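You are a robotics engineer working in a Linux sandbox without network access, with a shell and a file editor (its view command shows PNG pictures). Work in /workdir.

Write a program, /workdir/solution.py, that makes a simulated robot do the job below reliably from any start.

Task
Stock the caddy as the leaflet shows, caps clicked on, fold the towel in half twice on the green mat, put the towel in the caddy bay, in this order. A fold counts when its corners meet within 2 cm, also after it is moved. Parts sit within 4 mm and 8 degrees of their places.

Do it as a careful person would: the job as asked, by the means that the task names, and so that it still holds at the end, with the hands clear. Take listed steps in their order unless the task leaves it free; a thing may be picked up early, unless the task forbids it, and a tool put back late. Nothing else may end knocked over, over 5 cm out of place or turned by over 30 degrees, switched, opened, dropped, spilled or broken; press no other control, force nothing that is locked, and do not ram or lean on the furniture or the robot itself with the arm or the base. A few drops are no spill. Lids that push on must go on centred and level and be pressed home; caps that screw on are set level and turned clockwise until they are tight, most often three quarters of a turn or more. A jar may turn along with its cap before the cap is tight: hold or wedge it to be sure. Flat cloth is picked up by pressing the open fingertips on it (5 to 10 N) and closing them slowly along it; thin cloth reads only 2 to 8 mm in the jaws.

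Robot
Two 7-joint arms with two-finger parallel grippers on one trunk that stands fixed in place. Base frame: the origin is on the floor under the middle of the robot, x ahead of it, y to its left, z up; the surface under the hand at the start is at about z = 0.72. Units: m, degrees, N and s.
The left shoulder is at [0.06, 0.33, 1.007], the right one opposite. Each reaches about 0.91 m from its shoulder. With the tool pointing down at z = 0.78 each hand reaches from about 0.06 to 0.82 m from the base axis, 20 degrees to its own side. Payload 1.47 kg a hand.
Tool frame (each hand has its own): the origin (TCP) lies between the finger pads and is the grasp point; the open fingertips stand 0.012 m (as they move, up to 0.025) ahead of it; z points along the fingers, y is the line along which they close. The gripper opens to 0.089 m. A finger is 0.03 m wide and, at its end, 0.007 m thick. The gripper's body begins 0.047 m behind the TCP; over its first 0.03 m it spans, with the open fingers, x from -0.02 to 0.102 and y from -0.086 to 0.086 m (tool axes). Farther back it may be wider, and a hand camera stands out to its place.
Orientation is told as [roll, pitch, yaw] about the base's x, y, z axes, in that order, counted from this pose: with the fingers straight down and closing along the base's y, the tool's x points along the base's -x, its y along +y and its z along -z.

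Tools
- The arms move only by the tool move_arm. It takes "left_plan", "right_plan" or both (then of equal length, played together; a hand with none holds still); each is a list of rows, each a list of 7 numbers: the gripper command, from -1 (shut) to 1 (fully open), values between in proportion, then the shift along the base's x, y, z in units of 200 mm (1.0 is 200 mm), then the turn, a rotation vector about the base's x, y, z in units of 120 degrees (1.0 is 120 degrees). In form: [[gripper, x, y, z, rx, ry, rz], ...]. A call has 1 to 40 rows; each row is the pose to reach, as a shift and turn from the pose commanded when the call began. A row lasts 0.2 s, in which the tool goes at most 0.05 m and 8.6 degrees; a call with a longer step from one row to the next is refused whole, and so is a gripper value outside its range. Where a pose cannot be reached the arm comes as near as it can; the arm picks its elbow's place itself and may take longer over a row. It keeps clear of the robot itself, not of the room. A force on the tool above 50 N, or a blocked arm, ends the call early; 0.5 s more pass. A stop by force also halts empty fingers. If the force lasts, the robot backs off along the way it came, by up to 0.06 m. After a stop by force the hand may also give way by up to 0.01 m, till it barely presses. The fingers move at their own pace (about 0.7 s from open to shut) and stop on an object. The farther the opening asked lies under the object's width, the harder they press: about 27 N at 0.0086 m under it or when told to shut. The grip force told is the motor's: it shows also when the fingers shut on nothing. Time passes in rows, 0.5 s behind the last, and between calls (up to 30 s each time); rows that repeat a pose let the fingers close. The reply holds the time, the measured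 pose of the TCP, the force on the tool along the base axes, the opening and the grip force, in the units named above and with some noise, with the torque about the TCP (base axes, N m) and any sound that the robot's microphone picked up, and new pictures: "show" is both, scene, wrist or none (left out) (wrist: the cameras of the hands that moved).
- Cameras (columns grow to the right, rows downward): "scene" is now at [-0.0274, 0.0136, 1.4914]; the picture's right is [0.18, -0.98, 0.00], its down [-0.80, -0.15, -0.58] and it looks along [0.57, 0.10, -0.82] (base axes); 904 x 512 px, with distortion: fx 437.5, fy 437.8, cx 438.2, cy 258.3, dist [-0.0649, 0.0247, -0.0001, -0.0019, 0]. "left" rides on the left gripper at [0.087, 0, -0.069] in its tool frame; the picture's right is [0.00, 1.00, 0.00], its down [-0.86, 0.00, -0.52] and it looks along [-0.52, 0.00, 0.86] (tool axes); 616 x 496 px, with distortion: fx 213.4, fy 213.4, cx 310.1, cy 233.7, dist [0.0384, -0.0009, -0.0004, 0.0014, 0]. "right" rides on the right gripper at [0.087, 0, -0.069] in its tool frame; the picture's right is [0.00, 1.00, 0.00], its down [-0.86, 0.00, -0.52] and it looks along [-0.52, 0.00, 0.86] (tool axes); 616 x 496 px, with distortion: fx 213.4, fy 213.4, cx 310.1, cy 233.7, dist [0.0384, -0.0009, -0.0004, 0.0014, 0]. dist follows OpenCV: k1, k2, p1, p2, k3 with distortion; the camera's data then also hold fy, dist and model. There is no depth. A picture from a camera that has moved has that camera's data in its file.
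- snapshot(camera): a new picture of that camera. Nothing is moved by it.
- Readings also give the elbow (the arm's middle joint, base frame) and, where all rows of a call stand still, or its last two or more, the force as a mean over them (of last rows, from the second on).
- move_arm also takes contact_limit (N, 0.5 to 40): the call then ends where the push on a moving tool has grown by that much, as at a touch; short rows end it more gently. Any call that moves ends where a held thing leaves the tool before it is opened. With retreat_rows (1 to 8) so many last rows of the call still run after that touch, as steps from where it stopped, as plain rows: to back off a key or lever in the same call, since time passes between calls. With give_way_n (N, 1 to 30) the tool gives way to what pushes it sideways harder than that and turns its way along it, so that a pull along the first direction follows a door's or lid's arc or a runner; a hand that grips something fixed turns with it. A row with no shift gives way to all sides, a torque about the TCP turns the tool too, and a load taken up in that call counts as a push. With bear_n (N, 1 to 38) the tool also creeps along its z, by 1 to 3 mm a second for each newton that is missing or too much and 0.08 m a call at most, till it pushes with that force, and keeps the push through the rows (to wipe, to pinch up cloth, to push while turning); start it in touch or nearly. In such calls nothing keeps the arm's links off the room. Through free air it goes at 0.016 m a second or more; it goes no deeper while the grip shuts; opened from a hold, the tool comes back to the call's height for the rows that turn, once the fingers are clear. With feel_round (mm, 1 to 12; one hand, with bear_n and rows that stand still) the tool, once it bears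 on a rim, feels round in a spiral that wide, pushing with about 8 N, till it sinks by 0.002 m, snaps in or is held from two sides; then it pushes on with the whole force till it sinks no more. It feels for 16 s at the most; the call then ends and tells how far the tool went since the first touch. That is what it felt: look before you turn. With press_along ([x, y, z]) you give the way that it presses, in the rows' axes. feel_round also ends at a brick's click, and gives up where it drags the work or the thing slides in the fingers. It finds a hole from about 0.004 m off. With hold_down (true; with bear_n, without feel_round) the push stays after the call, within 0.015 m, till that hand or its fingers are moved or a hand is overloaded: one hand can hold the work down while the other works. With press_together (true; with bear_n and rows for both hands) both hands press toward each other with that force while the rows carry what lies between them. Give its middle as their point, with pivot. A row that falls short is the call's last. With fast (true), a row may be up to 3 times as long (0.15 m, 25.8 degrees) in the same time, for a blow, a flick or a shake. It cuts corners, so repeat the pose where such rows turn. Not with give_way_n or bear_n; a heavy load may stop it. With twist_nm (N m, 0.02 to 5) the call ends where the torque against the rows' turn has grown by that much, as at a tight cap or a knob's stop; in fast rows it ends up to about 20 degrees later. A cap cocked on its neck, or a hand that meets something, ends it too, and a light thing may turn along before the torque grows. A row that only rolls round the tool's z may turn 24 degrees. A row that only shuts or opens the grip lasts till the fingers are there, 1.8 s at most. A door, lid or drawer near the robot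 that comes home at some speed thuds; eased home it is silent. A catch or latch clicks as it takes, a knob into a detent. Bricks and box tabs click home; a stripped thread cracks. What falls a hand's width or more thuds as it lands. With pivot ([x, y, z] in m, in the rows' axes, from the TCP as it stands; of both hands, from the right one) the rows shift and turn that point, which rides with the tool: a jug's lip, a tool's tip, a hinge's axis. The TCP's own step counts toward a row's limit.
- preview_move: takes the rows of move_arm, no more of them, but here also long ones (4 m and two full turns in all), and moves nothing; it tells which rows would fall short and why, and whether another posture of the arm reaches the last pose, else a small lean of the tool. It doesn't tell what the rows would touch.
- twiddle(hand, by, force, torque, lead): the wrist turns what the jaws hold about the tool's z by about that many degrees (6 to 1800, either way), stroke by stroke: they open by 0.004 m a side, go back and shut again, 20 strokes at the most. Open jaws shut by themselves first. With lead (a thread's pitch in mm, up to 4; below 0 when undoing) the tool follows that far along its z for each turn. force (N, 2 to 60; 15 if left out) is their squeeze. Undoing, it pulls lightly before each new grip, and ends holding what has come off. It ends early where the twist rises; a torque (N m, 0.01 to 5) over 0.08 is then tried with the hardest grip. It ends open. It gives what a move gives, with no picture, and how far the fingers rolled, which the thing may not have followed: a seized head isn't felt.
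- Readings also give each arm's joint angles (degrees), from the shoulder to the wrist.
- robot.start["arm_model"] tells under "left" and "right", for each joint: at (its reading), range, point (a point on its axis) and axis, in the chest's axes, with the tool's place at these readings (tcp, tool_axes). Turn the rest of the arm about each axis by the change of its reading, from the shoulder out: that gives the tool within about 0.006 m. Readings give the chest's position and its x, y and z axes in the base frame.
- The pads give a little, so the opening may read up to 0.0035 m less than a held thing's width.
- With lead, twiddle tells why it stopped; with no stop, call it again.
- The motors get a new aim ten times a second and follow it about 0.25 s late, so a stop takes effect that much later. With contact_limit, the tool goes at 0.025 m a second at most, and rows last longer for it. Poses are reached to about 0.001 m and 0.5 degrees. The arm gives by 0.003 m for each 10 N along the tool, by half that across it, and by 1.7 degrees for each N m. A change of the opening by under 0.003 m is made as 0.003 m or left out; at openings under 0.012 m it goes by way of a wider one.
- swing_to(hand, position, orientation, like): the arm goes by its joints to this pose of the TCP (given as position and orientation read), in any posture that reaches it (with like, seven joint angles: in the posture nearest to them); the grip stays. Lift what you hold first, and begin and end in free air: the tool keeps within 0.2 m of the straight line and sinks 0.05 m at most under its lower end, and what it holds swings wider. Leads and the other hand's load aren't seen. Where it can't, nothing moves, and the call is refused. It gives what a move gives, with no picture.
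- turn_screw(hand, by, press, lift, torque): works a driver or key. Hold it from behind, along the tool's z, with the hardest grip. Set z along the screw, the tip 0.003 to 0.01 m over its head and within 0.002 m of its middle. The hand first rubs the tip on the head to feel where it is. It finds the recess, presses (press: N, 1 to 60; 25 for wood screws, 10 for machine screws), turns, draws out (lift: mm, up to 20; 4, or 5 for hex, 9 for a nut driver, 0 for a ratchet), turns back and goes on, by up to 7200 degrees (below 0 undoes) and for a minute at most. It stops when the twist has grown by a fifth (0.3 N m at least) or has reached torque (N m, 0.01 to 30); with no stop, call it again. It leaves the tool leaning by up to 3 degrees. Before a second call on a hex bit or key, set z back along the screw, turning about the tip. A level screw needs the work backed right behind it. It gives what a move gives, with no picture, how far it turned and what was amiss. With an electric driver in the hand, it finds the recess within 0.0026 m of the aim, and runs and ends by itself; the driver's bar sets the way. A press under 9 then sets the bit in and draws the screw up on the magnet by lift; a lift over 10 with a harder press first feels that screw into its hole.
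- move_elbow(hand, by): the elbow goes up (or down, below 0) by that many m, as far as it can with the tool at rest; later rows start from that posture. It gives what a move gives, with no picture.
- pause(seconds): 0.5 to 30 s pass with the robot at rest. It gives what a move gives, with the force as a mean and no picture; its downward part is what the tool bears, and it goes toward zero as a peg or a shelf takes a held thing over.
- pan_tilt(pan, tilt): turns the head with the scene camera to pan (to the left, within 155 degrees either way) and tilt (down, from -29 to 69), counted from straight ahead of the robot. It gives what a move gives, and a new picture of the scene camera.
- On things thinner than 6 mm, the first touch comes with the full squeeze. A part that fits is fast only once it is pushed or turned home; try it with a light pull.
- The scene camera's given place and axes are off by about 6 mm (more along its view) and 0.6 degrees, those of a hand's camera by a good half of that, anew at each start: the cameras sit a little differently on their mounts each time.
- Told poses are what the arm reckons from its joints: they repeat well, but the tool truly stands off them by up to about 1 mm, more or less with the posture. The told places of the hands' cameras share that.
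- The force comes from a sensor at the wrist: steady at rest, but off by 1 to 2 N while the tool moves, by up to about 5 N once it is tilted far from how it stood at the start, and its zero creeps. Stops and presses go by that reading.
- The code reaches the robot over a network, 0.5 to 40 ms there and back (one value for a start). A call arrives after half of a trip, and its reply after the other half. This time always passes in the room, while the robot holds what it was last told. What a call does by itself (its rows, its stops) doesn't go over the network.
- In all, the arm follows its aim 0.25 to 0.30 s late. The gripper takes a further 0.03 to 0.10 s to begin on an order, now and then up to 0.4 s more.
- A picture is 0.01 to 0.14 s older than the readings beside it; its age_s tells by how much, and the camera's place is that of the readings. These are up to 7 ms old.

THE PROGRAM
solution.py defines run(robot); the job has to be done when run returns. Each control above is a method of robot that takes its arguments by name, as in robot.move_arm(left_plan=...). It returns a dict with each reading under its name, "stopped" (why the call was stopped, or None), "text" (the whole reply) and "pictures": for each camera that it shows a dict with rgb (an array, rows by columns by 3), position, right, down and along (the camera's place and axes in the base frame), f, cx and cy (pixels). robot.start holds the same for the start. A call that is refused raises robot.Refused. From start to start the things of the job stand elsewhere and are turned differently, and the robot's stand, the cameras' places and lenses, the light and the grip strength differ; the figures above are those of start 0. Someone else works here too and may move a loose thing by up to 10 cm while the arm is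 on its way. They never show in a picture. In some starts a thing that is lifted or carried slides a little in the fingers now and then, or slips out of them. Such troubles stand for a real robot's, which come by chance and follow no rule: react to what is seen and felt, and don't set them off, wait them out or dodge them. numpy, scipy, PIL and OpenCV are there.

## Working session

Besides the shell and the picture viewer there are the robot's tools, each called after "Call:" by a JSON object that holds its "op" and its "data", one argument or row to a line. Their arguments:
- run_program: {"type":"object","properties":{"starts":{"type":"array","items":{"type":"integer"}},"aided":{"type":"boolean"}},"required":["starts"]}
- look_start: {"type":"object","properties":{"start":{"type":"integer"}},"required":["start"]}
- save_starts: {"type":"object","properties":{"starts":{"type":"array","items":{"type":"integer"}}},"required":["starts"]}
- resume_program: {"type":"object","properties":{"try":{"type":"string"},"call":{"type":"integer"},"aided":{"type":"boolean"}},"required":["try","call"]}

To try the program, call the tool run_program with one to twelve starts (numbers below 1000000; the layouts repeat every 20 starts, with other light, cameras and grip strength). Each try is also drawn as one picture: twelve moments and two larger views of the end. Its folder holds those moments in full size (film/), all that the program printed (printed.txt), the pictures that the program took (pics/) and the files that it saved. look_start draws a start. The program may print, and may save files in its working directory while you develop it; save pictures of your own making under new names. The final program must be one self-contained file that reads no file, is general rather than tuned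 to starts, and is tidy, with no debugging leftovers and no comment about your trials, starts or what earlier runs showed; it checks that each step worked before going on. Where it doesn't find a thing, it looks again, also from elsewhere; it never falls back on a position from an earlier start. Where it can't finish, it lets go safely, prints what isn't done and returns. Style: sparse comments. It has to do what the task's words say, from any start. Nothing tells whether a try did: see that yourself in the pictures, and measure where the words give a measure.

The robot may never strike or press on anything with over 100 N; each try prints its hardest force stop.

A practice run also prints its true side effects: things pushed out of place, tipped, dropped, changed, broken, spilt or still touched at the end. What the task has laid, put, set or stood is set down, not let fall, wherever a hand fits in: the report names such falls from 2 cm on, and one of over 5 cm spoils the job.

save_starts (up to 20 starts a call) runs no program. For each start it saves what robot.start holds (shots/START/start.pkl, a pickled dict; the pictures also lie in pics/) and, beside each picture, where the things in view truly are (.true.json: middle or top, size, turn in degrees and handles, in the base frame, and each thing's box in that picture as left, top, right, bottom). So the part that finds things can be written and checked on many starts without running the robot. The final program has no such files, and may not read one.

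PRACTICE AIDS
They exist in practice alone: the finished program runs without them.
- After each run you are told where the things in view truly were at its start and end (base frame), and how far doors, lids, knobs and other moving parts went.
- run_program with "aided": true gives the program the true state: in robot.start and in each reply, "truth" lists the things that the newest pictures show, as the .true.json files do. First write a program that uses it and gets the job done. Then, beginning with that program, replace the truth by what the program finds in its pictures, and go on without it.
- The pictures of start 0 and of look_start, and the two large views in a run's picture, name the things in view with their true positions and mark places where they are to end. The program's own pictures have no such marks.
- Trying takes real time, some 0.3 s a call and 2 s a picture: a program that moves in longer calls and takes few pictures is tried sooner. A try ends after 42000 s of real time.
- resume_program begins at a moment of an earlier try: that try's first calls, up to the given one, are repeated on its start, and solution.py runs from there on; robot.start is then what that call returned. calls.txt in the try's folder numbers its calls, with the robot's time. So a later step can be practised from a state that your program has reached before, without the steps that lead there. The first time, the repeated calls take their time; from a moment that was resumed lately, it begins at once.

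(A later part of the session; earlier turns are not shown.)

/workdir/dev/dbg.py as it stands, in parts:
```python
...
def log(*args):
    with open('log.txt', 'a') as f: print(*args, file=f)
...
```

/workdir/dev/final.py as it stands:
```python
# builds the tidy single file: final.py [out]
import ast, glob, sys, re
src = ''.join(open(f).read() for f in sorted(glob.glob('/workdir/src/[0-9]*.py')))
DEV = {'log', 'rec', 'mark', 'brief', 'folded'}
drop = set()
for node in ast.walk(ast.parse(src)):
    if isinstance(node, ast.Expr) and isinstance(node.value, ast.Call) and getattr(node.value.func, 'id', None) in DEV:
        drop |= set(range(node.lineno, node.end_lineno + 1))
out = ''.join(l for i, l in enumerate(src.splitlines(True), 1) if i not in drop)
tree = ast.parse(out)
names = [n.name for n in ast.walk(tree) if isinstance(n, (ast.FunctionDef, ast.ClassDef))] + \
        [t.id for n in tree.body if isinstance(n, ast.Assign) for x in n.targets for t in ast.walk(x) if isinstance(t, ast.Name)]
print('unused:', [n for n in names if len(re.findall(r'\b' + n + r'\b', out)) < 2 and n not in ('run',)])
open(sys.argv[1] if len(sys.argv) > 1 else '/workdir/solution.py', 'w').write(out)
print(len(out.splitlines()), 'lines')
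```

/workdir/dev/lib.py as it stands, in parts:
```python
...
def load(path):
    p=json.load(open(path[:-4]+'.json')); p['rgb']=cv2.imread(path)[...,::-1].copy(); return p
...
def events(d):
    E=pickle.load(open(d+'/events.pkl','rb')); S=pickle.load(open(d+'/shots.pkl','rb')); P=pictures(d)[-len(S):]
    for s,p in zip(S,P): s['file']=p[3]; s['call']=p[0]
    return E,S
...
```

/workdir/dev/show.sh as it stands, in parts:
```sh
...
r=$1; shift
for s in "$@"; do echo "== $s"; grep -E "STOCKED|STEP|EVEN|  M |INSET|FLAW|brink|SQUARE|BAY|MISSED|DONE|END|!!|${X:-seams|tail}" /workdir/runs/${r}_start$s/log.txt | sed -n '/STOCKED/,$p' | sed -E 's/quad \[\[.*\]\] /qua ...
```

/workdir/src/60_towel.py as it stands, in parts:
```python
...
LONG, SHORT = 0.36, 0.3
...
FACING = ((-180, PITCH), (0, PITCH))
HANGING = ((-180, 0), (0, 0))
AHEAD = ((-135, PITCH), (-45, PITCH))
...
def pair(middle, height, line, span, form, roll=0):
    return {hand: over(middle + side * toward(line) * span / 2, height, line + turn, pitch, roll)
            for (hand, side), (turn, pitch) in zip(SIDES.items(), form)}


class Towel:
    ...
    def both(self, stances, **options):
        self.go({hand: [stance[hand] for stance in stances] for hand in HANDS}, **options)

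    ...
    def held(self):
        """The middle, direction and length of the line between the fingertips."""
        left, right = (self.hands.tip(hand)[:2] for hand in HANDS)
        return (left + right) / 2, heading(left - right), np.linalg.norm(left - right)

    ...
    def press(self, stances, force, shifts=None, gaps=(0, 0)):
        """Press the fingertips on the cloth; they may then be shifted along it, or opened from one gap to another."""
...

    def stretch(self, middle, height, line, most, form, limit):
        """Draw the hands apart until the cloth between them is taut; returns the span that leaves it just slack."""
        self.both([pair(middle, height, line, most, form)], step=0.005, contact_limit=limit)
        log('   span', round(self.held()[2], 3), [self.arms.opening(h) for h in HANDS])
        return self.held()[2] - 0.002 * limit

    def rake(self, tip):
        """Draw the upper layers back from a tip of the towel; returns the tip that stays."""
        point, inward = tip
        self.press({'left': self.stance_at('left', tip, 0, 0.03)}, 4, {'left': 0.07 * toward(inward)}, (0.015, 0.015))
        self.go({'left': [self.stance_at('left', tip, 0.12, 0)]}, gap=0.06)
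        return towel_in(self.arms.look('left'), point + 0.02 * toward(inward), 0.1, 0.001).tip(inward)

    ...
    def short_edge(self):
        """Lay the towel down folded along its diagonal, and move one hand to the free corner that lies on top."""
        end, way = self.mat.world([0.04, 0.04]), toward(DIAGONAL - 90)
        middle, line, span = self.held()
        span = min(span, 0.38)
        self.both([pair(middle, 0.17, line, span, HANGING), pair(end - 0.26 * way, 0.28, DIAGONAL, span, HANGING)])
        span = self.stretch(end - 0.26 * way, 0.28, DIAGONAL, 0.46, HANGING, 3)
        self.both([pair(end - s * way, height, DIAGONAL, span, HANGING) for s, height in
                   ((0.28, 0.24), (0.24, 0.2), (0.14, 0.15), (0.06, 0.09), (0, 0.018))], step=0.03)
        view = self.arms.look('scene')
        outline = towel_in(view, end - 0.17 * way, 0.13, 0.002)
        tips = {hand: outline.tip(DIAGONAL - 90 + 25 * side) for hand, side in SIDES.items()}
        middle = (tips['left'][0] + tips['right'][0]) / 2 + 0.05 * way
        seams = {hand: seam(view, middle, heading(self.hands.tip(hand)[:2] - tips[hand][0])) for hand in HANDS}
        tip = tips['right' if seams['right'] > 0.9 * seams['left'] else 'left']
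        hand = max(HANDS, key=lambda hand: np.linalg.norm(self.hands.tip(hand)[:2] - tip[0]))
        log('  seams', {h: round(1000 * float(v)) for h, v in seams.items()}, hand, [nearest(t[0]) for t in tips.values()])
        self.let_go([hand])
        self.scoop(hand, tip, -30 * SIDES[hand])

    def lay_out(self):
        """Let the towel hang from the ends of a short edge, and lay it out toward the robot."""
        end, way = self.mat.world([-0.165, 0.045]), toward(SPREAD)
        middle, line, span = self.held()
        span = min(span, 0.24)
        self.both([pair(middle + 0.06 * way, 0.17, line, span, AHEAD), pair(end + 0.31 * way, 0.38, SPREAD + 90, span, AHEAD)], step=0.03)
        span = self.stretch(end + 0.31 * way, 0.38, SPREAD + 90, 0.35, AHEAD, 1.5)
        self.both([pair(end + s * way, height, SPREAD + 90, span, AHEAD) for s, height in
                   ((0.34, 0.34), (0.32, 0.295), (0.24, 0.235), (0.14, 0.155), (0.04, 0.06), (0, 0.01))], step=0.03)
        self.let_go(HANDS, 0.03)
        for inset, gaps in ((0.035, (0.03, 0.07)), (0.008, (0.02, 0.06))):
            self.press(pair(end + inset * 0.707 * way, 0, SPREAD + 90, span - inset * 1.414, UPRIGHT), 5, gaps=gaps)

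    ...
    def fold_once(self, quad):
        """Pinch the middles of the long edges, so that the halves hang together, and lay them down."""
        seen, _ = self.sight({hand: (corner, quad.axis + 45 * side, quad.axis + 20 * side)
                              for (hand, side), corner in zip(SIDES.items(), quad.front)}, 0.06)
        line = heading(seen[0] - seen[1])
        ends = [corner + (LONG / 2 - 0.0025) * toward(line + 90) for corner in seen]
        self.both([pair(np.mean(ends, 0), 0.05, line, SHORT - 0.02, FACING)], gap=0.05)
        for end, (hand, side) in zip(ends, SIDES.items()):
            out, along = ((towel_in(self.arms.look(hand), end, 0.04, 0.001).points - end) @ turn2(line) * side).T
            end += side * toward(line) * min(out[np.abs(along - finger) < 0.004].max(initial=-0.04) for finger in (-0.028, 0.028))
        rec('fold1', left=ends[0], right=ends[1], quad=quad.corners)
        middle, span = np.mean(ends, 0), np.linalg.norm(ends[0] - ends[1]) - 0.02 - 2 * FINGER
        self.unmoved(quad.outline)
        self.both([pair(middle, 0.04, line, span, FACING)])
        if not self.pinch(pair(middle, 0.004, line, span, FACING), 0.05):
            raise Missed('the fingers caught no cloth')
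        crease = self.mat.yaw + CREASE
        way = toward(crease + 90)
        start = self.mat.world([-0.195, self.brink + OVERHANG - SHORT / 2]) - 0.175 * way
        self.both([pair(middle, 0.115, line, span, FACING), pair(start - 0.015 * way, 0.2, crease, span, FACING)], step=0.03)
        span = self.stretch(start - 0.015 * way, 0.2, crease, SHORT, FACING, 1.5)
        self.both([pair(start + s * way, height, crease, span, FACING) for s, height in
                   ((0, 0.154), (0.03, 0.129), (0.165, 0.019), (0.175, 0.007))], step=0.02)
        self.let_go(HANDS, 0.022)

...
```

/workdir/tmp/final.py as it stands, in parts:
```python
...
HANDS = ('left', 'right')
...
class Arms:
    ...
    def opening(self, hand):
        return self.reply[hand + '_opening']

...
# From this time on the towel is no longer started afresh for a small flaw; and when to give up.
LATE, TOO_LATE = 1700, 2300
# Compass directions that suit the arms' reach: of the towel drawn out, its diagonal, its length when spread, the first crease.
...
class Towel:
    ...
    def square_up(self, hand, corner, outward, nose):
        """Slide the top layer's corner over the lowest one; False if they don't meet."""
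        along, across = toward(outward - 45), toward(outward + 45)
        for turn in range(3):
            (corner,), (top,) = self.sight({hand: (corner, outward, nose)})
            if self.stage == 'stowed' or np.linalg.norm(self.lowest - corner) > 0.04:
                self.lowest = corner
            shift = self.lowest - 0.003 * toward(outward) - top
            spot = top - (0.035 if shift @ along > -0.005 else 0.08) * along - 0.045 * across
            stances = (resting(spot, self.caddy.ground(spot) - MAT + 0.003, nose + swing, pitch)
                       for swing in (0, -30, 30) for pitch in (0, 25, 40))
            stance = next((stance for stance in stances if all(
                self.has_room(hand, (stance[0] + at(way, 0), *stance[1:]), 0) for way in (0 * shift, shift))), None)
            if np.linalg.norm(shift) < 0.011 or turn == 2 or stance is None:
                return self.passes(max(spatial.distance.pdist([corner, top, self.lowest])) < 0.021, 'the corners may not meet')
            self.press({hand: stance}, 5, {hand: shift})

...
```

```bash
cd /workdir/dev; cat > t91.py <<'E'
import pickle,glob,numpy as np,itertools
from scipy import spatial
for d in sorted(glob.glob('../runs/05[45678]_start*')):
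    try: ev=pickle.load(open(d+'/events.pkl','rb'))
    except Exception as e: continue
    r=[i for i,e in enumerate(ev) if e['tag']=='released']
    if not r: continue
    for e in ev[r[0]:]:
        if e['tag'] in('square','bay') and e['c'] is not None:
            c=e['c']; adj=[round(1000*np.linalg.norm(c[i]-c[(i+1)%4])) for i in range(4)]; dia=[round(1000*np.linalg.norm(c[i]-c[i+2])) for i in range(2)]
            print(d[8:],e['t'],'seen',round(1000*np.linalg.norm(e['corner']-e['top'])),'adj',adj,'diag',dia, 'pos',(1000*c[:,:2].mean(0)).round())
E
python3 t91.py; cd ..; for d in runs/05[5678]_start*; do grep -A3 "   span 0.[12]" $d/log.txt | grep -A1 span | grep -B1 "press" | grep -v '^--' | paste - - | sed 's/np.float64//g' | cut -c1-170; done | sort | head -30
```

```text
054_start340 392.9 seen 0 adj [91, 106, 76, 59] diag [21, 33] pos [691.  10.]
054_start342 356.1 seen 0 adj [58, 8, 43, 26] diag [56, 48] pos [ 708. -136.]
054_start343 347.9 seen 0 adj [53, 8, 36, 21] diag [53, 39] pos [ 715. -170.]
054_start345 360.0 seen 0 adj [23, 22, 23, 19] diag [12, 9] pos [ 736. -153.]
054_start351 374.0 seen 0 adj [69, 2, 56, 29] diag [67, 57] pos [ 713. -170.]
054_start354 448.1 seen 0 adj [58, 26, 22, 26] diag [38, 48] pos [ 743. -273.]
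055_start360 437.3 seen 13 adj [11, 10, 10, 9] diag [15, 13] pos [562. -62.]
055_start365 526.7 seen 6 adj [10, 13, 15, 10] diag [14, 16] pos [782. -74.]
055_start370 483.6 seen 43 adj [37, 17, 17, 13] diag [23, 32] pos [ 682. -114.]
055_start371 421.7 seen 14 adj [11, 10, 4, 20] diag [18, 14] pos [ 574. -220.]
055_start377 394.0 seen 19 adj [13, 8, 13, 10] diag [16, 16] pos [ 571. -329.]
055_start378 373.6 seen 12 adj [17, 38, 17, 10] diag [25, 26] pos [704.  -6.]
056_start383 613.1 seen 8 adj [33, 19, 31, 12] diag [26, 43] pos [724. -83.]
056_start391 1018.6 seen 13 adj [14, 6, 15, 6] diag [15, 12] pos [548. 288.]
056_start397 1096.3 seen 20 adj [38, 17, 20, 9] diag [24, 33] pos [ 734. -190.]
057_start400 421.3 seen 10 adj [7, 13, 9, 8] diag [8, 15] pos [571. -50.]
057_start402 430.8 seen 28 adj [22, 12, 15, 6] diag [20, 19] pos [ 576. -179.]
057_start402 439.9 seen 19 adj [16, 13, 13, 5] diag [15, 18] pos [ 562. -197.]
057_start403 412.5 seen 12 adj [12, 7, 9, 4] diag [11, 13] pos [ 568. -209.]
057_start405 414.8 seen 13 adj [15, 11, 8, 2] diag [10, 14] pos [ 632. -202.]
057_start409 459.2 seen 21 adj [2, 18, 24, 20] diag [17, 19] pos [ 738. -171.]
057_start409 468.1 seen 16 adj [2, 18, 21, 13] diag [17, 13] pos [ 740. -166.]
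057_start411 436.6 seen 11 adj [13, 10, 11, 2] diag [13, 13] pos [ 583. -214.]
057_start414 513.6 seen 20 adj [18, 10, 11, 16] diag [25, 12] pos [ 626. -315.]
057_start414 522.6 seen 14 adj [10, 12, 12, 15] diag [21, 11] pos [ 625. -330.]
057_start417 415.5 seen 17 adj [17, 8, 9, 13] diag [20, 12] pos [ 572. -318.]
057_start417 424.9 seen 15 adj [12, 9, 10, 9] diag [16, 12] pos [ 571. -331.]
058_start421 715.0 seen 18 adj [15, 11, 8, 8] diag [13, 15] pos [ 611. -158.]
058_start421 723.7 seen 16 adj [13, 13, 9, 6] diag [11, 16] pos [ 605. -170.]
058_start421 732.5 seen 12 adj [12, 10, 12, 6] diag [13, 15] pos [ 597. -172.]
058_start427 690.3 seen 9 adj [8, 9, 6, 5] diag [9, 9] pos [ 623. -196.]
058_start428 662.6 seen 15 adj [13, 14, 10, 13] diag [14, 20] pos [ 567. -180.]
058_start428 670.9 seen 14 adj [12, 14, 9, 13] diag [15, 19] pos [ 553. -181.]
058_start428 678.7 seen 13 adj [12, 14, 9, 13] diag [13, 20] pos [ 542. -181.]
058_start433 707.9 seen 15 adj [11, 10, 6, 9] diag [11, 13] pos [ 560. -151.]
058_start433 716.9 seen 16 adj [10, 9, 6, 7] diag [10, 12] pos [ 548. -152.]
058_start433 726.0 seen 16 adj [11, 9, 6, 7] diag [10, 13] pos [ 535. -154.]
058_start434 698.9 seen 13 adj [11, 9, 8, 8] diag [14, 11] pos [ 626. -322.]
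058_start435 710.4 seen 15 adj [21, 11, 6, 9] diag [14, 16] pos [ 577. -138.]
058_start435 719.3 seen 13 adj [13, 11, 5, 5] diag [8, 14] pos [ 576. -149.]
058_start436 669.7 seen 15 adj [10, 10, 16, 9] diag [19, 10] pos [ 583. -194.]
058_start436 679.0 seen 15 adj [9, 9, 13, 10] diag [18, 9] pos [ 578. -205.]
058_start436 687.2 seen 10 adj [8, 5, 7, 9] diag [13, 6] pos [ 575. -211.]
058_start438 681.9 seen 12 adj [8, 12, 3, 11] diag [12, 13] pos [ 562. -158.]
058_start439 778.5 seen 8 adj [7, 8, 4, 7] diag [10, 7] pos [ 578. -265.]
   span 0.178 [0.004, 0.0036]	   press 515.9 {'left': ((-4.1), [-0.9, 18.4, 3.5]), 'right': ((-4.0), [0.0, -20.0, 4.0])}
   span 0.189 [0.0023, 0.0033]	   press 918.8 {'left': ((-3.4), [2.7, 4.7, 3.9]), 'right': ((0.1), [-3.4, -4.5, 4.3])}
   span 0.202 [0.0024, 0.0036]	   press 608.3 {'left': ((-2.1), [0.6, 6.5, 3.2]), 'right': ((-5.9), [-1.4, -7.1, 3.7])}
   span 0.205 [0.0027, 0.0027]	   press 470.9 {'left': ((-2.3), [1.0, 6.6, 3.5]), 'right': ((-5.6), [-0.5, -6.0, 4.5])}
   span 0.205 [0.0033, 0.002]	   press 771.2 {'left': ((-3.8), [0.2, 1.7, 2.8]), 'right': ((-2.0), [-0.4, 0.6, 2.4])}
   span 0.208 [0.0035, 0.002]	   press 598.3 {'left': ((-4.6), [3.8, 6.6, 4.2]), 'right': ((-4.8), [-5.0, -5.7, 3.9])}
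   span 0.217 [0.0031, 0.0023]	   press 744.6 {'left': ((-6.2), [-0.3, 0.5, 5.3]), 'right': ((-4.0), [-2.1, -1.8, 5.6])}
   span 0.222 [0.0032, 0.0025]	   press 458.5 {'left': ((-4.1), [-1.1, 0.9, 5.7]), 'right': ((-4.5), [-0.9, 0.5, 2.9])}
   span 0.223 [0.0023, 0.0017]	   press 616.6 {'left': ((-4.2), [-0.3, 1.5, 4.2]), 'right': ((-4.1), [-1.0, -0.9, 5.3])}
   span 0.223 [0.0031, 0.0023]	   press 875.1 {'left': ((-5.1), [-1.4, 1.1, 4.9]), 'right': ((-4.6), [0.1, -0.7, 3.1])}
   span 0.223 [0.004, 0.002]	   press 812.9 {'left': ((-4.7), [-0.3, -0.5, 5.1]), 'right': ((-4.2), [0.9, -0.2, 4.4])}
   span 0.225 [0.0023, 0.0021]	   press 594.8 {'left': ((-4.3), [-1.3, 0.0, 3.5]), 'right': ((-4.5), [-1.5, -0.9, 3.5])}
   span 0.225 [0.0023, 0.0029]	   press 882.2 {'left': ((-4.9), [-0.9, -0.1, 4.9]), 'right': ((-3.3), [0.5, -0.6, 2.6])}
   span 0.226 [0.002, 0.0029]	   press 201.8 {'left': ((-4.4), [-1.2, -0.3, 2.8]), 'right': ((-5.1), [-0.3, -0.5, 4.2])}
   span 0.226 [0.0029, 0.0023]	   press 453.6 {'left': ((-5.1), [-2.2, 0.7, 6.0]), 'right': ((-4.4), [-0.9, -1.2, 4.5])}
   span 0.227 [0.0024, 0.0028]	   press 200.4 {'left': ((-4.8), [-1.7, 0.4, 6.1]), 'right': ((-5.0), [0.1, -1.2, 3.8])}
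   span 0.227 [0.0025, 0.0032]	   press 545.5 {'left': ((-5.2), [-0.9, 0.3, 5.1]), 'right': ((-4.9), [-0.6, -1.0, 4.5])}
   span 0.228 [0.0023, 0.0023]	   press 213.0 {'left': ((-5.1), [-1.1, -0.3, 5.0]), 'right': ((-5.1), [-1.3, -0.9, 5.4])}
   span 0.228 [0.0023, 0.0023]	   press 405.8 {'left': ((-4.3), [-0.5, -0.2, 4.2]), 'right': ((-5.3), [0.1, -1.0, 3.0])}
   span 0.228 [0.0024, 0.0028]	   press 355.8 {'left': ((-5.2), [-0.1, 0.1, 4.8]), 'right': ((-2.4), [-0.5, 0.3, 2.8])}
   span 0.228 [0.0026, 0.0029]	   press 459.4 {'left': ((-4.5), [0.2, -0.2, 3.7]), 'right': ((-4.9), [-1.3, -1.0, 4.2])}
   span 0.229 [0.0026, 0.0032]	   press 471.8 {'left': ((-4.6), [-0.5, -0.3, 4.5]), 'right': ((-4.7), [-0.6, -0.8, 4.0])}
   span 0.229 [0.0029, 0.0029]	   press 891.5 {'left': ((-4.7), [-0.4, 0.6, 5.2]), 'right': ((-5.2), [-0.2, -1.1, 4.4])}
   span 0.23 [0.0021, 0.0024]	   press 284.0 {'left': ((-4.6), [-0.5, 0.2, 4.4]), 'right': ((-5.1), [-0.1, -0.5, 4.0])}
   span 0.23 [0.0021, 0.0025]	   press 487.4 {'left': ((-4.5), [-1.9, -0.5, 5.3]), 'right': ((-5.4), [-0.7, -1.5, 3.4])}
   span 0.23 [0.0023, 0.0029]	   press 206.6 {'left': ((-4.7), [0.7, 0.1, 2.2]), 'right': ((-1.9), [0.5, 0.8, 3.6])}
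   span 0.23 [0.0027, 0.0031]	   press 202.3 {'left': ((-5.4), [-1.9, 0.5, 6.7]), 'right': ((-4.6), [0.0, 0.7, 4.3])}
   span 0.231 [0.0028, 0.0024]	   press 458.8 {'left': ((-4.7), [-1.0, 0.2, 5.6]), 'right': ((-4.8), [-0.1, -0.1, 3.9])}
   span 0.232 [0.0023, 0.0023]	   press 277.6 {'left': ((-5.2), [-1.0, 0.4, 4.6]), 'right': ((-5.3), [-0.7, -0.4, 3.3])}
   span 0.232 [0.0025, 0.0032]	   press 196.2 {'left': ((-5.0), [-1.8, 0.9, 6.3]), 'right': ((-4.4), [0.1, -0.8, 3.7])}
```

```bash
cd /workdir/dev; cat > t92.py <<'E'
import pickle,glob,numpy as np
from scipy import spatial
for d in sorted(glob.glob('../runs/05[78]_start*')):
    try: ev=pickle.load(open(d+'/events.pkl','rb'))
    except Exception as e: continue
    h=[i for i,e in enumerate(ev) if e['tag']=='hanging']; h=h[0] if h else len(ev)
    print(d[8:],[(round(1000*spatial.distance.pdist([e['corner'],e['top'],e['lowest']]).max()),round(1000*spatial.distance.pdist(e['c']).max())) for e in ev[:h] if e['tag']=='square'], round(1000*spatial.distance.pdist(ev[-1]['c']).max()) if ev else None)
E
python3 t92.py
cd ..; cp src/60_towel.py tmp/60_v19.py; python3 - <<'E'
p='/workdir/src/60_towel.py'; s=open(p).read()
old=s[s.index("    def stretch(self"):s.index("    def rake(self")]
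new='''    def stretch(self, middle, height, line, spans, form, limit):
        """Draw the hands apart until the cloth is taut, within a range of spans; returns the span that leaves it just slack."""
        for _ in range(3):
            self.both([pair(middle, height, line, spans[1], form)], step=0.005, contact_limit=limit)
            log('   span', round(self.held()[2], 3), [self.arms.opening(h) for h in HANDS])
            if self.held()[2] > spans[0]:
                break
        return self.held()[2] - 0.002 * limit

'''
s=s.replace(old,new)
s=s.replace("DIAGONAL, 0.46, HANGING, 3)","DIAGONAL, (0.3, 0.46), HANGING, 3)")
s=s.replace("SPREAD + 90, 0.35, AHEAD, 1.5)","SPREAD + 90, (0.222, 0.35), AHEAD, 1.5)")
s=s.replace("crease, SHORT, FACING, 1.5)","crease, (0.2, SHORT), FACING, 1.5)")
old="""        for inset, gaps in ((0.035, (0.03, 0.07)), (0.008, (0.02, 0.06))):
            self.press("""
new="""        # Smooth the pinched corners, if the hands have room side by side.
        for inset, gaps in ((0.035, (0.03, 0.07)), (0.008, (0.02, 0.06))):
            if span - inset * 1.414 > 0.165:
                self.press("""
assert old in s; s=s.replace(old,new)
open(p,'w').write(s)
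E
grep -n "stretch(" src/60_towel.py; grep -h -A1 "STEP.*loose" runs/058_start4*/log.txt >/dev/null; grep -h "   span" runs/05[78]_start*/log.txt | awk '{print $2}' | sort | tr '\n' ' '
```

```text
057_start400 [(7, 14)] 15
057_start402 [(10, 16)] 18
057_start403 [(7, 7)] 13
057_start404 [] 16
057_start405 [(9, 14)] 15
057_start406 [] 223
057_start409 [(10, 13)] 21
057_start410 [] 21
057_start411 [(7, 20)] 13
057_start414 [(7, 10)] 21
057_start415 [] 450
057_start417 [(10, 13)] 16
058_start421 [(5, 9)] 15
058_start426 [] 444
058_start427 [(2, 7)] 9
058_start428 [(9, 10)] 20
058_start429 [] 433
058_start432 [(20, 19), (16, 18), (14, 21)] 275
058_start433 [(8, 11)] 13
058_start434 [(3, 5)] 14
058_start435 [(9, 10)] 14
058_start436 [(5, 16)] 13
058_start438 [(6, 8)] 13
058_start439 [(6, 6)] 10
279:    def stretch(self, middle, height, line, spans, form, limit):
315:        span = self.stretch(end - 0.26 * way, 0.28, DIAGONAL, (0.3, 0.46), HANGING, 3)
335:        span = self.stretch(end + 0.31 * way, 0.38, SPREAD + 90, (0.222, 0.35), AHEAD, 1.5)
366:        span = self.stretch(start - 0.015 * way, 0.2, crease, (0.2, SHORT), FACING, 1.5)
0.202 0.205 0.208 0.222 0.227 0.228 0.23 0.23 0.231 0.232 0.233 0.236 0.236 0.236 0.237 0.237 0.237 0.237 0.238 0.239 0.239 0.242 0.245 0.246 0.247 0.247 0.247 0.248 0.249 0.25 0.25 0.251 0.251 0.251 0.251 0.251 0.251 0.251 0.252 0.252 0.255 0.255 0.256 0.258 0.283 0.397 0.416 0.429 0.43 0.433 0.434 0.435 0.436 0.437 0.437 0.438 0.438 0.438 0.439 0.439 0.439 0.44 0.441 0.441 0.442 0.443 0.443 0.443 0.445 0.452 
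```

```bash
cd /workdir; sed -i 's/^LATE, TOO_LATE = 1700, 2300/LATE, TOO_LATE = 1150, 1500/; s/self.lowest\])) < 0.021/self.lowest])) < 0.02/' src/60_towel.py; grep -n "LATE =\|< 0.02, 'the corners" src/60_towel.py; python3 dev/final.py tmp/final.py; cat > dev/lint.py <<'E'
import ast,sys,builtins,symtable,re
src=open(sys.argv[1]).read(); tree=ast.parse(src)
G={}; exec(compile(src,'f','exec'),G)
def walk(t):
    for s in t.get_symbols():
        if s.is_global() and s.is_referenced() and s.get_name() not in G and not hasattr(builtins,s.get_name()): print('undefined',s.get_name(),'in',t.get_name())
    for c in t.get_children(): walk(c)
walk(symtable.symtable(src,'f','exec'))
for f in ast.walk(tree):
    if isinstance(f,ast.FunctionDef):
        loads={n.id for n in ast.walk(f) if isinstance(n,ast.Name) and isinstance(n.ctx,ast.Load)}
        stores={n.id for n in ast.walk(f) if isinstance(n,ast.Name) and isinstance(n.ctx,ast.Store)}|{a.arg for a in f.args.args}
        un=stores-loads-{'_','self'}
        if un: print('unused in',f.name,un)
attrs_store={n.attr for n in ast.walk(tree) if isinstance(n,ast.Attribute) and isinstance(n.ctx,ast.Store)}
attrs_load={n.attr for n in ast.walk(tree) if isinstance(n,ast.Attribute) and isinstance(n.ctx,ast.Load)}
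print('attrs never read',attrs_store-attrs_load)
print('long lines',sum(len(l)>140 for l in src.splitlines()))
for i,l in enumerate(src.splitlines(),1):
    if '#' in l or 'print(' in l or 'open(' in l or 'truth' in l: print(i,l.strip()[:170])
E
python3 dev/lint.py tmp/final.py
```

```text
15:LATE, TOO_LATE = 1150, 1500
499:                return self.passes(max(spatial.distance.pdist([corner, top, self.lowest])) < 0.02, 'the corners may not meet')
unused: []
2099 lines
undefined self in top
attrs never read set()
long lines 3
69 # ---------------------------------------------------------------- cameras and arms
254 # ---------------------------------------------------------------- the caddy
256 # Caddy axes: u toward the row of large holes, v toward the bay. Holes as (u, v, radius), after the leaflet.
394 # ---------------------------------------------------------------- the parts
703 # ---------------------------------------------------------------- choosing grips
706 # Heights over a part's foot at which the fingers may end, best first.
798 # ---------------------------------------------------------------- the mat and the towel in pictures
984 # ---------------------------------------------------------------- fingertip moves
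1055 # ---------------------------------------------------------------- the towel
1062 # How far an end of the towel stands out over the table's edge to be clamped, and the hand's pitch and roll there.
1064 # How far from the towel's free edges the strip's end and the second crease are clamped.
1066 # From this time on the towel is no longer started afresh for a small flaw; and when to give up.
1068 # Compass directions that suit the arms' reach: of the towel drawn out, its diagonal, its length when spread, the first crease.
1070 # How two hands stand on a line from the right to the left one: each nose's turn from that line, and the pitch.
1099 # The bay's side that the parts stand on, and the diagonal along which the towel is laid in, its corners last.
1270 # Spreading
1381 # Smooth the pinched corners, if the hands have room side by side.
1386 # Folding
1509 # The upper layers fall back a little when the towel is carried, so they are laid that much farther out.
1533 # Carrying
1554 # With the parts to the left of the bay, the wrist passes over them and has to stay higher.
1629 print(f'Looking again: {reason}.')
1636 # ---------------------------------------------------------------- stocking the caddy
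1639 # Each cap with the part that it goes on, and the height of its rim on that part when home.
2027 print(f'Trying again: {reason}.')
2040 print(f'Looking again: {reason}.')
2052 # The pot is all but hidden under its lid, and the brush shows little more than its bristles.
2099 print('Not done: ' + '; '.join(undone) + '.' if undone else 'Done.')
```

```bash
cd /workdir; cat src/30_parts.py | sed -n 1,308p | cut -c1-170; sed -n 1,95p src/40_mat.py | cut -c1-170
```

```text
# ---------------------------------------------------------------- the parts

COLOURS = ('red', 'orange', 'yellow', 'green', 'teal', 'blue', 'white', 'dark', 'wood', 'metal')
HUES = {'red': (358, 11, 0.3), 'orange': (20, 7, 0.62), 'yellow': (46, 8, 0.58), 'green': (127, 19, 0.33),
        'teal': (180, 14, 0.35), 'blue': (222, 15, 0.42)}
WOOD = np.array([0.86, 0.78, 0.62])


class Shape:
    """A round part: outline points (height, radius in mm) with the colour from each point to the next."""

    def __init__(self, *outline):
        self.z, self.r = (np.array([point[k] for point in outline]) / 1000 for k in (0, 1))
        self.colours = [COLOURS.index(point[2]) for point in outline]
        self.height, self.radius = self.z[-1], self.r.max()
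        self.main = max(set(self.colours) - {COLOURS.index('metal')},
                        key=lambda c: np.diff(self.z)[np.array(self.colours[:-1]) == c].sum())

    def radius_at(self, z):
        return np.interp(z, self.z + np.arange(len(self.z)) * 1e-7, self.r)


def spray_bottle(colour):
    return Shape((0, 19, colour), (72, 19, colour), (82, 11, 'white'), (82, 10.5, 'white'), (92, 10.5, 'white'),
                 (92, 6.5, 'white'), (104, 6.5, 'white'))


def plain_cap(colour, height=27, radius=13.3):
    return Shape((0, radius, colour), (height, radius, colour))


SHAPES = {
    'can': Shape((0, 26, 'metal'), (40, 26, 'red'), (112, 26, 'metal'), (122, 26, 'metal'), (133, 19, 'metal'),
                 (140, 10.5, 'white'), (149, 10.5, 'white'), (149, 6.5, 'white'), (161, 6.5, 'white')),
    'blue bottle': spray_bottle('blue'),
    'green bottle': spray_bottle('green'),
    'pot': Shape((0, 25, 'white'), (68, 25, 'white'), (72, 22, 'white'), (82, 22, 'white')),
    'remover': Shape((0, 14, 'orange'), (55, 14, 'orange'), (61, 9, 'dark'), (75, 9, 'dark')),
    'swab tube': Shape((0, 14, 'yellow'), (65, 14, 'white'), (65, 14.3, 'white'), (78, 14.3, 'white')),
    'brush': Shape((0, 11.7, 'dark'), (45, 11.7, 'metal'), (57, 11.7, 'dark'), (57, 10, 'dark'), (76, 12.7, 'dark'),
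                   (80, 11, 'dark')),
    'lid': plain_cap('teal', 17, 25),
    'red cap': plain_cap('red'),
    'blue cap': plain_cap('blue'),
    'green cap': plain_cap('green'),
}


class Body:
    """A part at a pose: the middle of its foot and the direction of its axis."""

    def __init__(self, name, foot, axis=UP):
        self.name, self.shape = name, SHAPES[name]
        self.foot, self.axis = np.array(foot, float), unit(axis)

    def point(self, height):
        return self.foot + self.axis * height

    @property
    def middle(self):
        return self.point(self.shape.height / 2)

    @property
    def upright(self):
        return bool(self.axis[2] > 0.97)

    @property
    def top(self):
        """The height of its highest point."""
        return self.middle[2] + abs(self.axis[2]) * self.shape.height / 2 + np.linalg.norm(self.axis[:2]) * self.shape.radius

    def upended(self):
        return Body(self.name, self.point(self.shape.height), -self.axis)

    def like(self, before):
        """A cap shows no difference between its ends, so one that has not moved keeps the sense that it had."""
        plain = len(self.shape.z) == 2 and np.linalg.norm(self.middle - before.middle) < 0.02
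        return self.upended() if plain and self.axis @ before.axis < -0.5 else self

    def frame(self, eye):
        """Axes (toward the eye, across, along) and the eye's distance from and along the axis."""
        offset = eye - self.foot
        along = offset @ self.axis
        out = offset - along * self.axis + 1e-6 * np.cross(self.axis, [0.3, 0.5, 0.7])
        return np.array([unit(out), np.cross(self.axis, unit(out)), self.axis]), np.linalg.norm(out), along


def ramp(value, low, high):
    return np.clip((value - low) / (high - low), 0, 1)


def balanced(view, wood_points):
    """The picture scaled so that the table top, seen at most of the given points, has a fixed colour."""
    image = cv2.GaussianBlur(view.rgb.astype(np.float32), (0, 0), 0.7) + 1
    pixels = view.project(wood_points)
    seen = view.sample(image, wood_points)[in_sight(view, pixels)]
    seen = seen[(seen[:, 0] > 0.9 * seen[:, 2]) & (seen[:, 2] > 0.5 * seen[:, 0]) & (seen[:, 0] > 0.9 * seen[:, 1])]
    if len(seen) < 30:
        return image / 255
    bright = seen.sum(1)
    wood = np.median(seen[bright > 0.85 * np.percentile(bright, 85)], 0)
    return image * (WOOD / wood).astype(np.float32)


def paint(view, wood_points):
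    """Add to a view how much each pixel looks like each colour, and its edge tensor."""
    image = balanced(view, wood_points)
    hue, sat, val = cv2.split(cv2.cvtColor(image, cv2.COLOR_RGB2HSV))
    maps = {name: ramp(np.abs(wrap(hue - mean)), width + 5, width - 2) * ramp(sat, least - 0.08, least + 0.05)
            * ramp(val, 0.06, 0.12) for name, (mean, width, least) in HUES.items()}
    warm = np.abs(wrap(hue - 35)) < 25
    maps['white'] = np.where(warm, ramp(sat, 0.2, 0.13), ramp(sat, 0.26, 0.18)) * ramp(val, 0.36, 0.5)
    maps['dark'] = ramp(val, 0.5, 0.4) * np.where(warm, ramp(sat, 0.6, 0.5), ramp(sat, 0.3, 0.18))
    maps['wood'] = warm * ramp(sat, 0.13, 0.2) * ramp(sat, 0.52, 0.44) * ramp(val, 0.4, 0.5)
    maps['metal'] = ramp(sat, 0.5, 0.35)
    view.maps = np.dstack([maps[name] for name in COLOURS]).astype(np.float32)
    root = np.sqrt(image)
    dx, dy = (cv2.Sobel(root, cv2.CV_32F, *order, scale=1 / 8) for order in ((1, 0), (0, 1)))
    view.edges = np.dstack([(dx * dx).sum(2), (dx * dy).sum(2), (dy * dy).sum(2)])
    return view


def draw(view, body, labels, first):
    """Paint a body into a label picture, with first + its colours' numbers."""
    shape = body.shape
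    axes, _, along = body.frame(view.pos)
    ring = np.array([toward(a) for a in range(0, 360, 10)]) @ axes[:2]
    rings = [np.round(view.project(body.point(z) + r * ring) * 16).astype(np.int32) for z, r in zip(shape.z, shape.r)]
    for k in sorted(range(len(rings) - 1), key=lambda k: -abs(shape.z[k:k + 2].mean() - along)):
        cv2.fillConvexPoly(labels, cv2.convexHull(np.vstack(rings[k:k + 2])), first + shape.colours[k], shift=4)


def silhouette(view, body, others):
    """Label picture: 1 + colour on the body, 100 and more where others hide it."""
    labels = np.zeros(view.rgb.shape[:2], np.uint8)
    draw(view, body, labels, 1)
    for other in others:
        stacked = np.linalg.norm((other.middle - body.middle)[:2]) < 0.01
        if (other.top > body.top if stacked else
                np.linalg.norm((other.middle - view.pos)[:2]) < np.linalg.norm((body.middle - view.pos)[:2])):
            if ((np.array([other.foot, other.point(other.shape.height)]) - view.pos) @ view.axes[2]).min() > 0.03:
                draw(view, other, labels, 100)
    return labels


def outline(view, body, others):
    """Visible points on a body's outline and colour borders, with their normals in the picture."""
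    shape = body.shape
    axes, out, along = body.frame(view.pos)
    points, tangents = [], []
    for z, r in zip(shape.z, shape.r):
        for angle in np.linspace(0, 360, int(2 * math.pi * r / 0.002), endpoint=False):
            points.append([*(r * toward(angle)), z])
            tangents.append([*toward(angle + 90), 0])
    for z in np.arange(0.001, shape.height, 0.002):
        r = shape.radius_at(z)
        slope = (shape.radius_at(z + 1e-5) - r) / 1e-5
        cosine = (r + slope * (along - z)) / out
        for side in (-1, 1) if abs(cosine) < 1 else ():
            way = toward(side * math.degrees(math.acos(cosine)))
            points.append([*(r * way), z])
            tangents.append([*(slope * way), 1])
    points = body.foot + np.array(points) @ axes
    pixels = view.project(points)
    run = view.project(points + 1e-4 * np.array(tangents) @ axes) - pixels
    normals = run[:, ::-1] * [1, -1] / np.maximum(np.linalg.norm(run, axis=1), 1e-9)[:, None]
    keep = in_sight(view, pixels)
    points, pixels, normals = points[keep], pixels[keep], normals[keep]
    labels = silhouette(view, body, others)
    one, two = (labels[tuple(np.round(pixels + side * normals).astype(int).T[::-1])] for side in (-1.8, 1.8))
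    keep = (one != two) & (np.maximum(one, two) < 100)
    return points[keep], normals[keep]


def edge_fit(views, body, others, shifts, turns=None):
    """Of the body's poses after small shifts (and turns about its middle), the one that lies best on edges."""
    turns = np.zeros_like(shifts) if turns is None else turns
    middle = body.middle
    total, count = np.zeros(len(shifts)), 0
    for view in views:
        points, normals = outline(view, body, others)
        if len(points) < 10:
            continue
        tensor = view.sample(view.edges, points + shifts[:, None] + np.cross(turns[:, None], points - middle))
        x, y = normals.T
        across = tensor[..., 0] * x * x + 2 * tensor[..., 1] * x * y + tensor[..., 2] * y * y
        strength = np.sqrt(np.maximum(1.5 * across - 0.5 * (tensor[..., 0] + tensor[..., 2]), 0))
        total += (strength / (strength + 0.06)).sum(1)
        count += len(points)
    if not count:
        return body, 0.0
    best = total.argmax()
    turn = Rot.from_rotvec(turns[best])
    return Body(body.name, middle + shifts[best] + turn.apply(body.foot - middle), turn.apply(body.axis)), total[best] / count


def settle(views, body, others, reach):
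    """Fit an upright body sideways."""
    quality = 0.0
    for half, step in ((reach, 0.001), (0.0012, 0.0002)):
        body, quality = edge_fit(views, body, others, level_grid((0, 0), half, step, 0).reshape(-1, 3))
    return body, quality


def body_distance(points, body):
    local = points - body.foot
    height = local @ body.axis
    out = np.sqrt(np.maximum((local ** 2).sum(-1) - height ** 2, 0))
    levels = np.unique(np.r_[body.shape.z, (body.shape.z[1:] + body.shape.z[:-1]) / 2])
    radii = body.shape.radius_at(levels - 1e-6)
    steps = [(z, r) for z, r in zip(levels, radii) if r > radii[levels > z].max(initial=0)]
    return np.min([np.hypot(np.maximum(out - r, 0), np.maximum(np.maximum(height - z, -height), 0)) for z, r in steps], 0)


def apart(body, other):
    return body_distance(np.linspace(body.foot, body.point(body.shape.height), 9), other).min() - body.shape.radius


def likeness(views, body, others):
    """How well the colours on and around a body agree with it (up to 1), and on how many pixels."""
    total = weight = pixels = 0
    for view in views:
        if (body.foot - view.pos) @ view.axes[2] < 0.03:
            continue
        labels = silhouette(view, body, others)
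        own = ((labels > 0) & (labels < 100)).astype(np.uint8)
        rim = cv2.dilate(own, np.ones((7, 7), np.uint8)) & ~cv2.dilate(own, np.ones((3, 3), np.uint8)) & (labels == 0)
        inner, outer = (np.argwhere(mask) for mask in (own & (labels != 1 + COLOURS.index('metal')), rim))
        inner, outer = (tuple(p[in_sight(view, p[:, ::-1])].T) for p in (inner, outer))
        if len(inner[0]) < 25 or len(outer[0]) < 10:
            continue
        colours = labels[inner].astype(int) - 1
        main = max(set(body.shape.colours) - {COLOURS.index('metal')}, key=lambda c: (colours == c).sum())
        size = math.sqrt(len(colours))
        total += size * (view.maps[(*inner, colours)].mean() - 0.8 * view.maps[outer][:, main].mean())
        weight += size
        pixels += len(colours)
    return total / max(weight, 1), pixels


def tumble(views, body, others):
    """Fit a body that may lie at any slant."""
    dice = np.random.default_rng(0)
    quality = 0.0
    for size in (0.006, 0.004, 0.0025, 0.0015, 0.0008):
        shifts, turns = dice.normal(size=(2, 1200, 3)) * [1, 1, 0.6] * size * (np.arange(1200) > 0)[:, None]
        body, quality = edge_fit(views, body, others, shifts, turns * 1.5 / body.shape.height)
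    return body, quality


def votes(views, name, feet, axis):
    """Rough likeness of a part with its foot at each of many places."""
    shape = SHAPES[name]
    probes = []
    for z in np.linspace(0.1, 0.9, 5) * shape.height:
        r, colour = shape.radius_at(z), shape.colours[np.searchsorted(shape.z, z) - 1]
        if COLOURS[colour] != 'metal':
            probes += [(*(r * toward(a)), z, colour, 1) for a in (-50, 0, 50)]
            probes += [(0, side * (r + 0.006), z, colour, -0.7) for side in (-1, 1)]
    top, colour = shape.r[-1], shape.colours[-1]
    if axis[2]:
        probes += [(*(0.6 * top * toward(a)), shape.height, colour, 1) for a in range(0, 360, 72)]
        probes += [(*((top + 0.007) * toward(a)), shape.height, colour, -0.7) for a in (-90, -135, 180, 135, 90)]
        probes += [(*((shape.r[0] + 0.007) * toward(a)), 0, COLOURS.index('wood'), 0.6) for a in (-90, -45, 0, 45, 90)]
    else:
        probes += [(0, 0, z, shape.main, -2) for z in (-0.015, shape.height + 0.015)]
    out, across, along, colours, weights = np.array(probes).T
    total, count = np.zeros(len(feet)), np.zeros(len(feet))
    for view in views:
        seen = in_sight(view, view.project(feet + axis * shape.height / 2))
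        if not seen.any():
            continue
        side = np.cross(axis, view.pos - feet[seen])
        side /= np.linalg.norm(side, axis=1)[:, None] + 1e-9
        points = (feet[seen, None] + np.cross(side, axis)[:, None] * out[:, None] + side[:, None] * across[:, None]
                  + axis * along[:, None])
        x, y = np.clip(np.round(view.project(points)), 0, np.array(view.rgb.shape[1::-1]) - 1).astype(int).transpose(2, 0, 1)
        total[seen] += view.maps[y, x, colours.astype(int)] @ weights / weights.clip(0).sum()
        count[seen] += 1
    return total / (count + 0.6)


def find_part(views, name, spots, others, lying=False):
    """The best pose for a part on one of the spots beside the others, and how well it fits (0.8 and more is good)."""
    shape = SHAPES[name]
    middles = spots + UP * (shape.radius if lying else shape.height / 2)
    for other in others:
        middles = middles[body_distance(np.minimum(middles, [9, 9, other.middle[2]]), other) > min(shape.radius, shape.height / 2) - 0.004]
    if lying:
        middles = middles[np.max([view.sample(view.maps[..., shape.main], middles[:, None])[:, 0] for view in views], 0) > 0.1]
    axes = [at(toward(a), 0) for a in range(0, 360, 15)] if lying else [UP]
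    score = np.array([votes(views, name, middles - axis * shape.height / 2, axis) for axis in axes])
    best, best_fit = None, 0.0
    for _ in range(4):
        if score.max(initial=0) < 0.12:
            break
        k, i = np.unravel_index(score.argmax(), score.shape)
        score[np.ix_(np.array(axes) @ axes[k] > 0.7, np.linalg.norm(middles - middles[i], axis=1) < 0.02)] = 0
        rough = Body(name, middles[i] - axes[k] * shape.height / 2, axes[k])
        for reach in (0.007, 0.015):
            body, quality = tumble(views, rough, others) if lying else settle(views, rough, others, reach)
            fit = quality + likeness(views, body, others)[0]
            if fit > best_fit:
                best, best_fit = body, fit
            if lying or best_fit > 0.85 or fit < 0.35:
                break
    return best, best_fit


# ---------------------------------------------------------------- the mat and the towel in pictures

class Mat:
    def __init__(self, x, y, yaw, depth, width):
        self.xy, self.yaw, self.half = np.array([x, y], float), float(yaw), np.array([depth, width]) / 2

    def world(self, uv):
        return self.xy + np.asarray(uv, float) @ turn2(self.yaw).T

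    def local(self, xy):
        return (np.asarray(xy, float) - self.xy) @ turn2(self.yaw)

    def holds(self, points):
        return (np.abs(self.local(np.mean(points, 0))) < self.half).all()


def channels(view):
    return cv2.split(cv2.GaussianBlur(view.rgb.astype(np.float32), (0, 0), 0.7) + 1)


def green_map(view):
    r, g, b = channels(view)
    return ramp(g / r, 1.15, 1.3) * ramp(g / b, 0.9, 1.0) * ramp(g, 15, 25)


def yellow_map(view):
    r, g, b = channels(view)
    return ramp(b / np.minimum(r, g), 0.62, 0.42) * ramp(g / r, 1.3, 1.15) * ramp(g / r, 0.55, 0.62) * ramp(g, 20, 30)


def largest_patch(mask):
    labels, count = ndimage.label(mask)
    return labels == 1 + np.bincount(labels.ravel(), minlength=2)[1:].argmax() if count else mask


def spot_mat(view):
    """The mat's rough place in a picture of the table, or None."""
    grid = level_grid((0.6, 0.2), (0.4, 0.6), 0.004, MAT)
    green = largest_patch(ndimage.binary_opening(view.sample(green_map(view), grid) > 0.5, iterations=3))
    if green.sum() * 0.004 ** 2 < 0.05:
        return None
    centre, size, angle = cv2.minAreaRect(grid[green][:, :2].astype(np.float32))
    quarter = round(angle / 90)
    return Mat(*centre, angle - 90 * quarter, *(size[::-1] if quarter % 2 else size))


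def mat_rims(view, mat, reach):
    """Pixels on the mat's edges, each with its edge's outward normal in the mat's axes."""
    grey, green = log_grey(view), green_map(view)
    offsets = np.linspace(-reach, reach, 25)
    pixels, normals = [], []
    for normal in np.array([(1, 0), (0, 1), (-1, 0), (0, -1)]):
        line = (normal + np.linspace(-0.95, 0.95, 40)[:, None] * normal[::-1]) * mat.half
        inner, outer = (view.sample(grey, lifted(mat.world(line[:, None] + (offsets + d)[:, None] * normal), MAT), 9)
                        for d in (-0.001, 0.001))
        offset, strength = peak_offsets(np.exp(outer) - np.exp(inner), offsets)
        rim = line + offset[:, None] * normal
        keep = (strength > 12) & (outer.max(1) < 8) & (view.sample(green, lifted(mat.world(rim - 0.006 * normal), MAT)) > 0.5)
        rim = view.project(lifted(mat.world(rim), MAT))
        keep &= in_sight(view, rim)
        pixels.append(rim[keep])
        normals.append(np.tile(normal, (keep.sum(), 1)))
    return np.vstack(pixels), np.vstack(normals)


def fit_mat(views, mat):
    """Refine the mat and the mounting errors of the cameras in views {camera: [view, ...]} together."""
    prior = np.concatenate([[*mat.xy, mat.yaw, *(2 * mat.half)], *(seen[0].fix for seen in views.values())])
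    spread = np.array([0.03, 0.03, 5, 0.03, 0.03] + [0.005, 0.005, 0.005, 0.009, 0.009, 0.009] * len(views))

    def unpack(values):
        return Mat(*values[:5]), [view.with_fix(fix) for fix, seen in zip(values[5:].reshape(-1, 6), views.values())
                                  for view in seen]

    def misfit(values, rims):
        mat, fixed = unpack(values)
        errors = [(mat.local(view.on_level(pixels, MAT)[:, :2]) * normals).sum(1) - np.abs(normals) @ mat.half
                  for view, (pixels, normals) in zip(fixed, rims) if len(pixels)]
        return np.concatenate([*errors, (values - prior) / spread * 0.001])

    state = prior
    for reach in (0.03, 0.012, 0.005, 0.003):
        mat, fixed = unpack(state)
        rims = [mat_rims(view, mat, reach) for view in fixed]
        state = optimize.least_squares(misfit, state, args=(rims,), loss='cauchy', f_scale=reach / 4, x_scale=spread,
                                       max_nfev=15).x
    return Mat(*state[:5]), dict(zip(views, state[5:].reshape(-1, 6)))


def towel_in(view, centre, half, cell, z=MAT + 0.002):
    grid = level_grid(centre, half, cell, z)
    mask = (view.sample(yellow_map(view), grid) > 0.5) & in_sight(view, view.project(grid))
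    return Outline(grid[largest_patch(ndimage.binary_opening(mask))][:, :2], cell, view.pos - z * UP)
```

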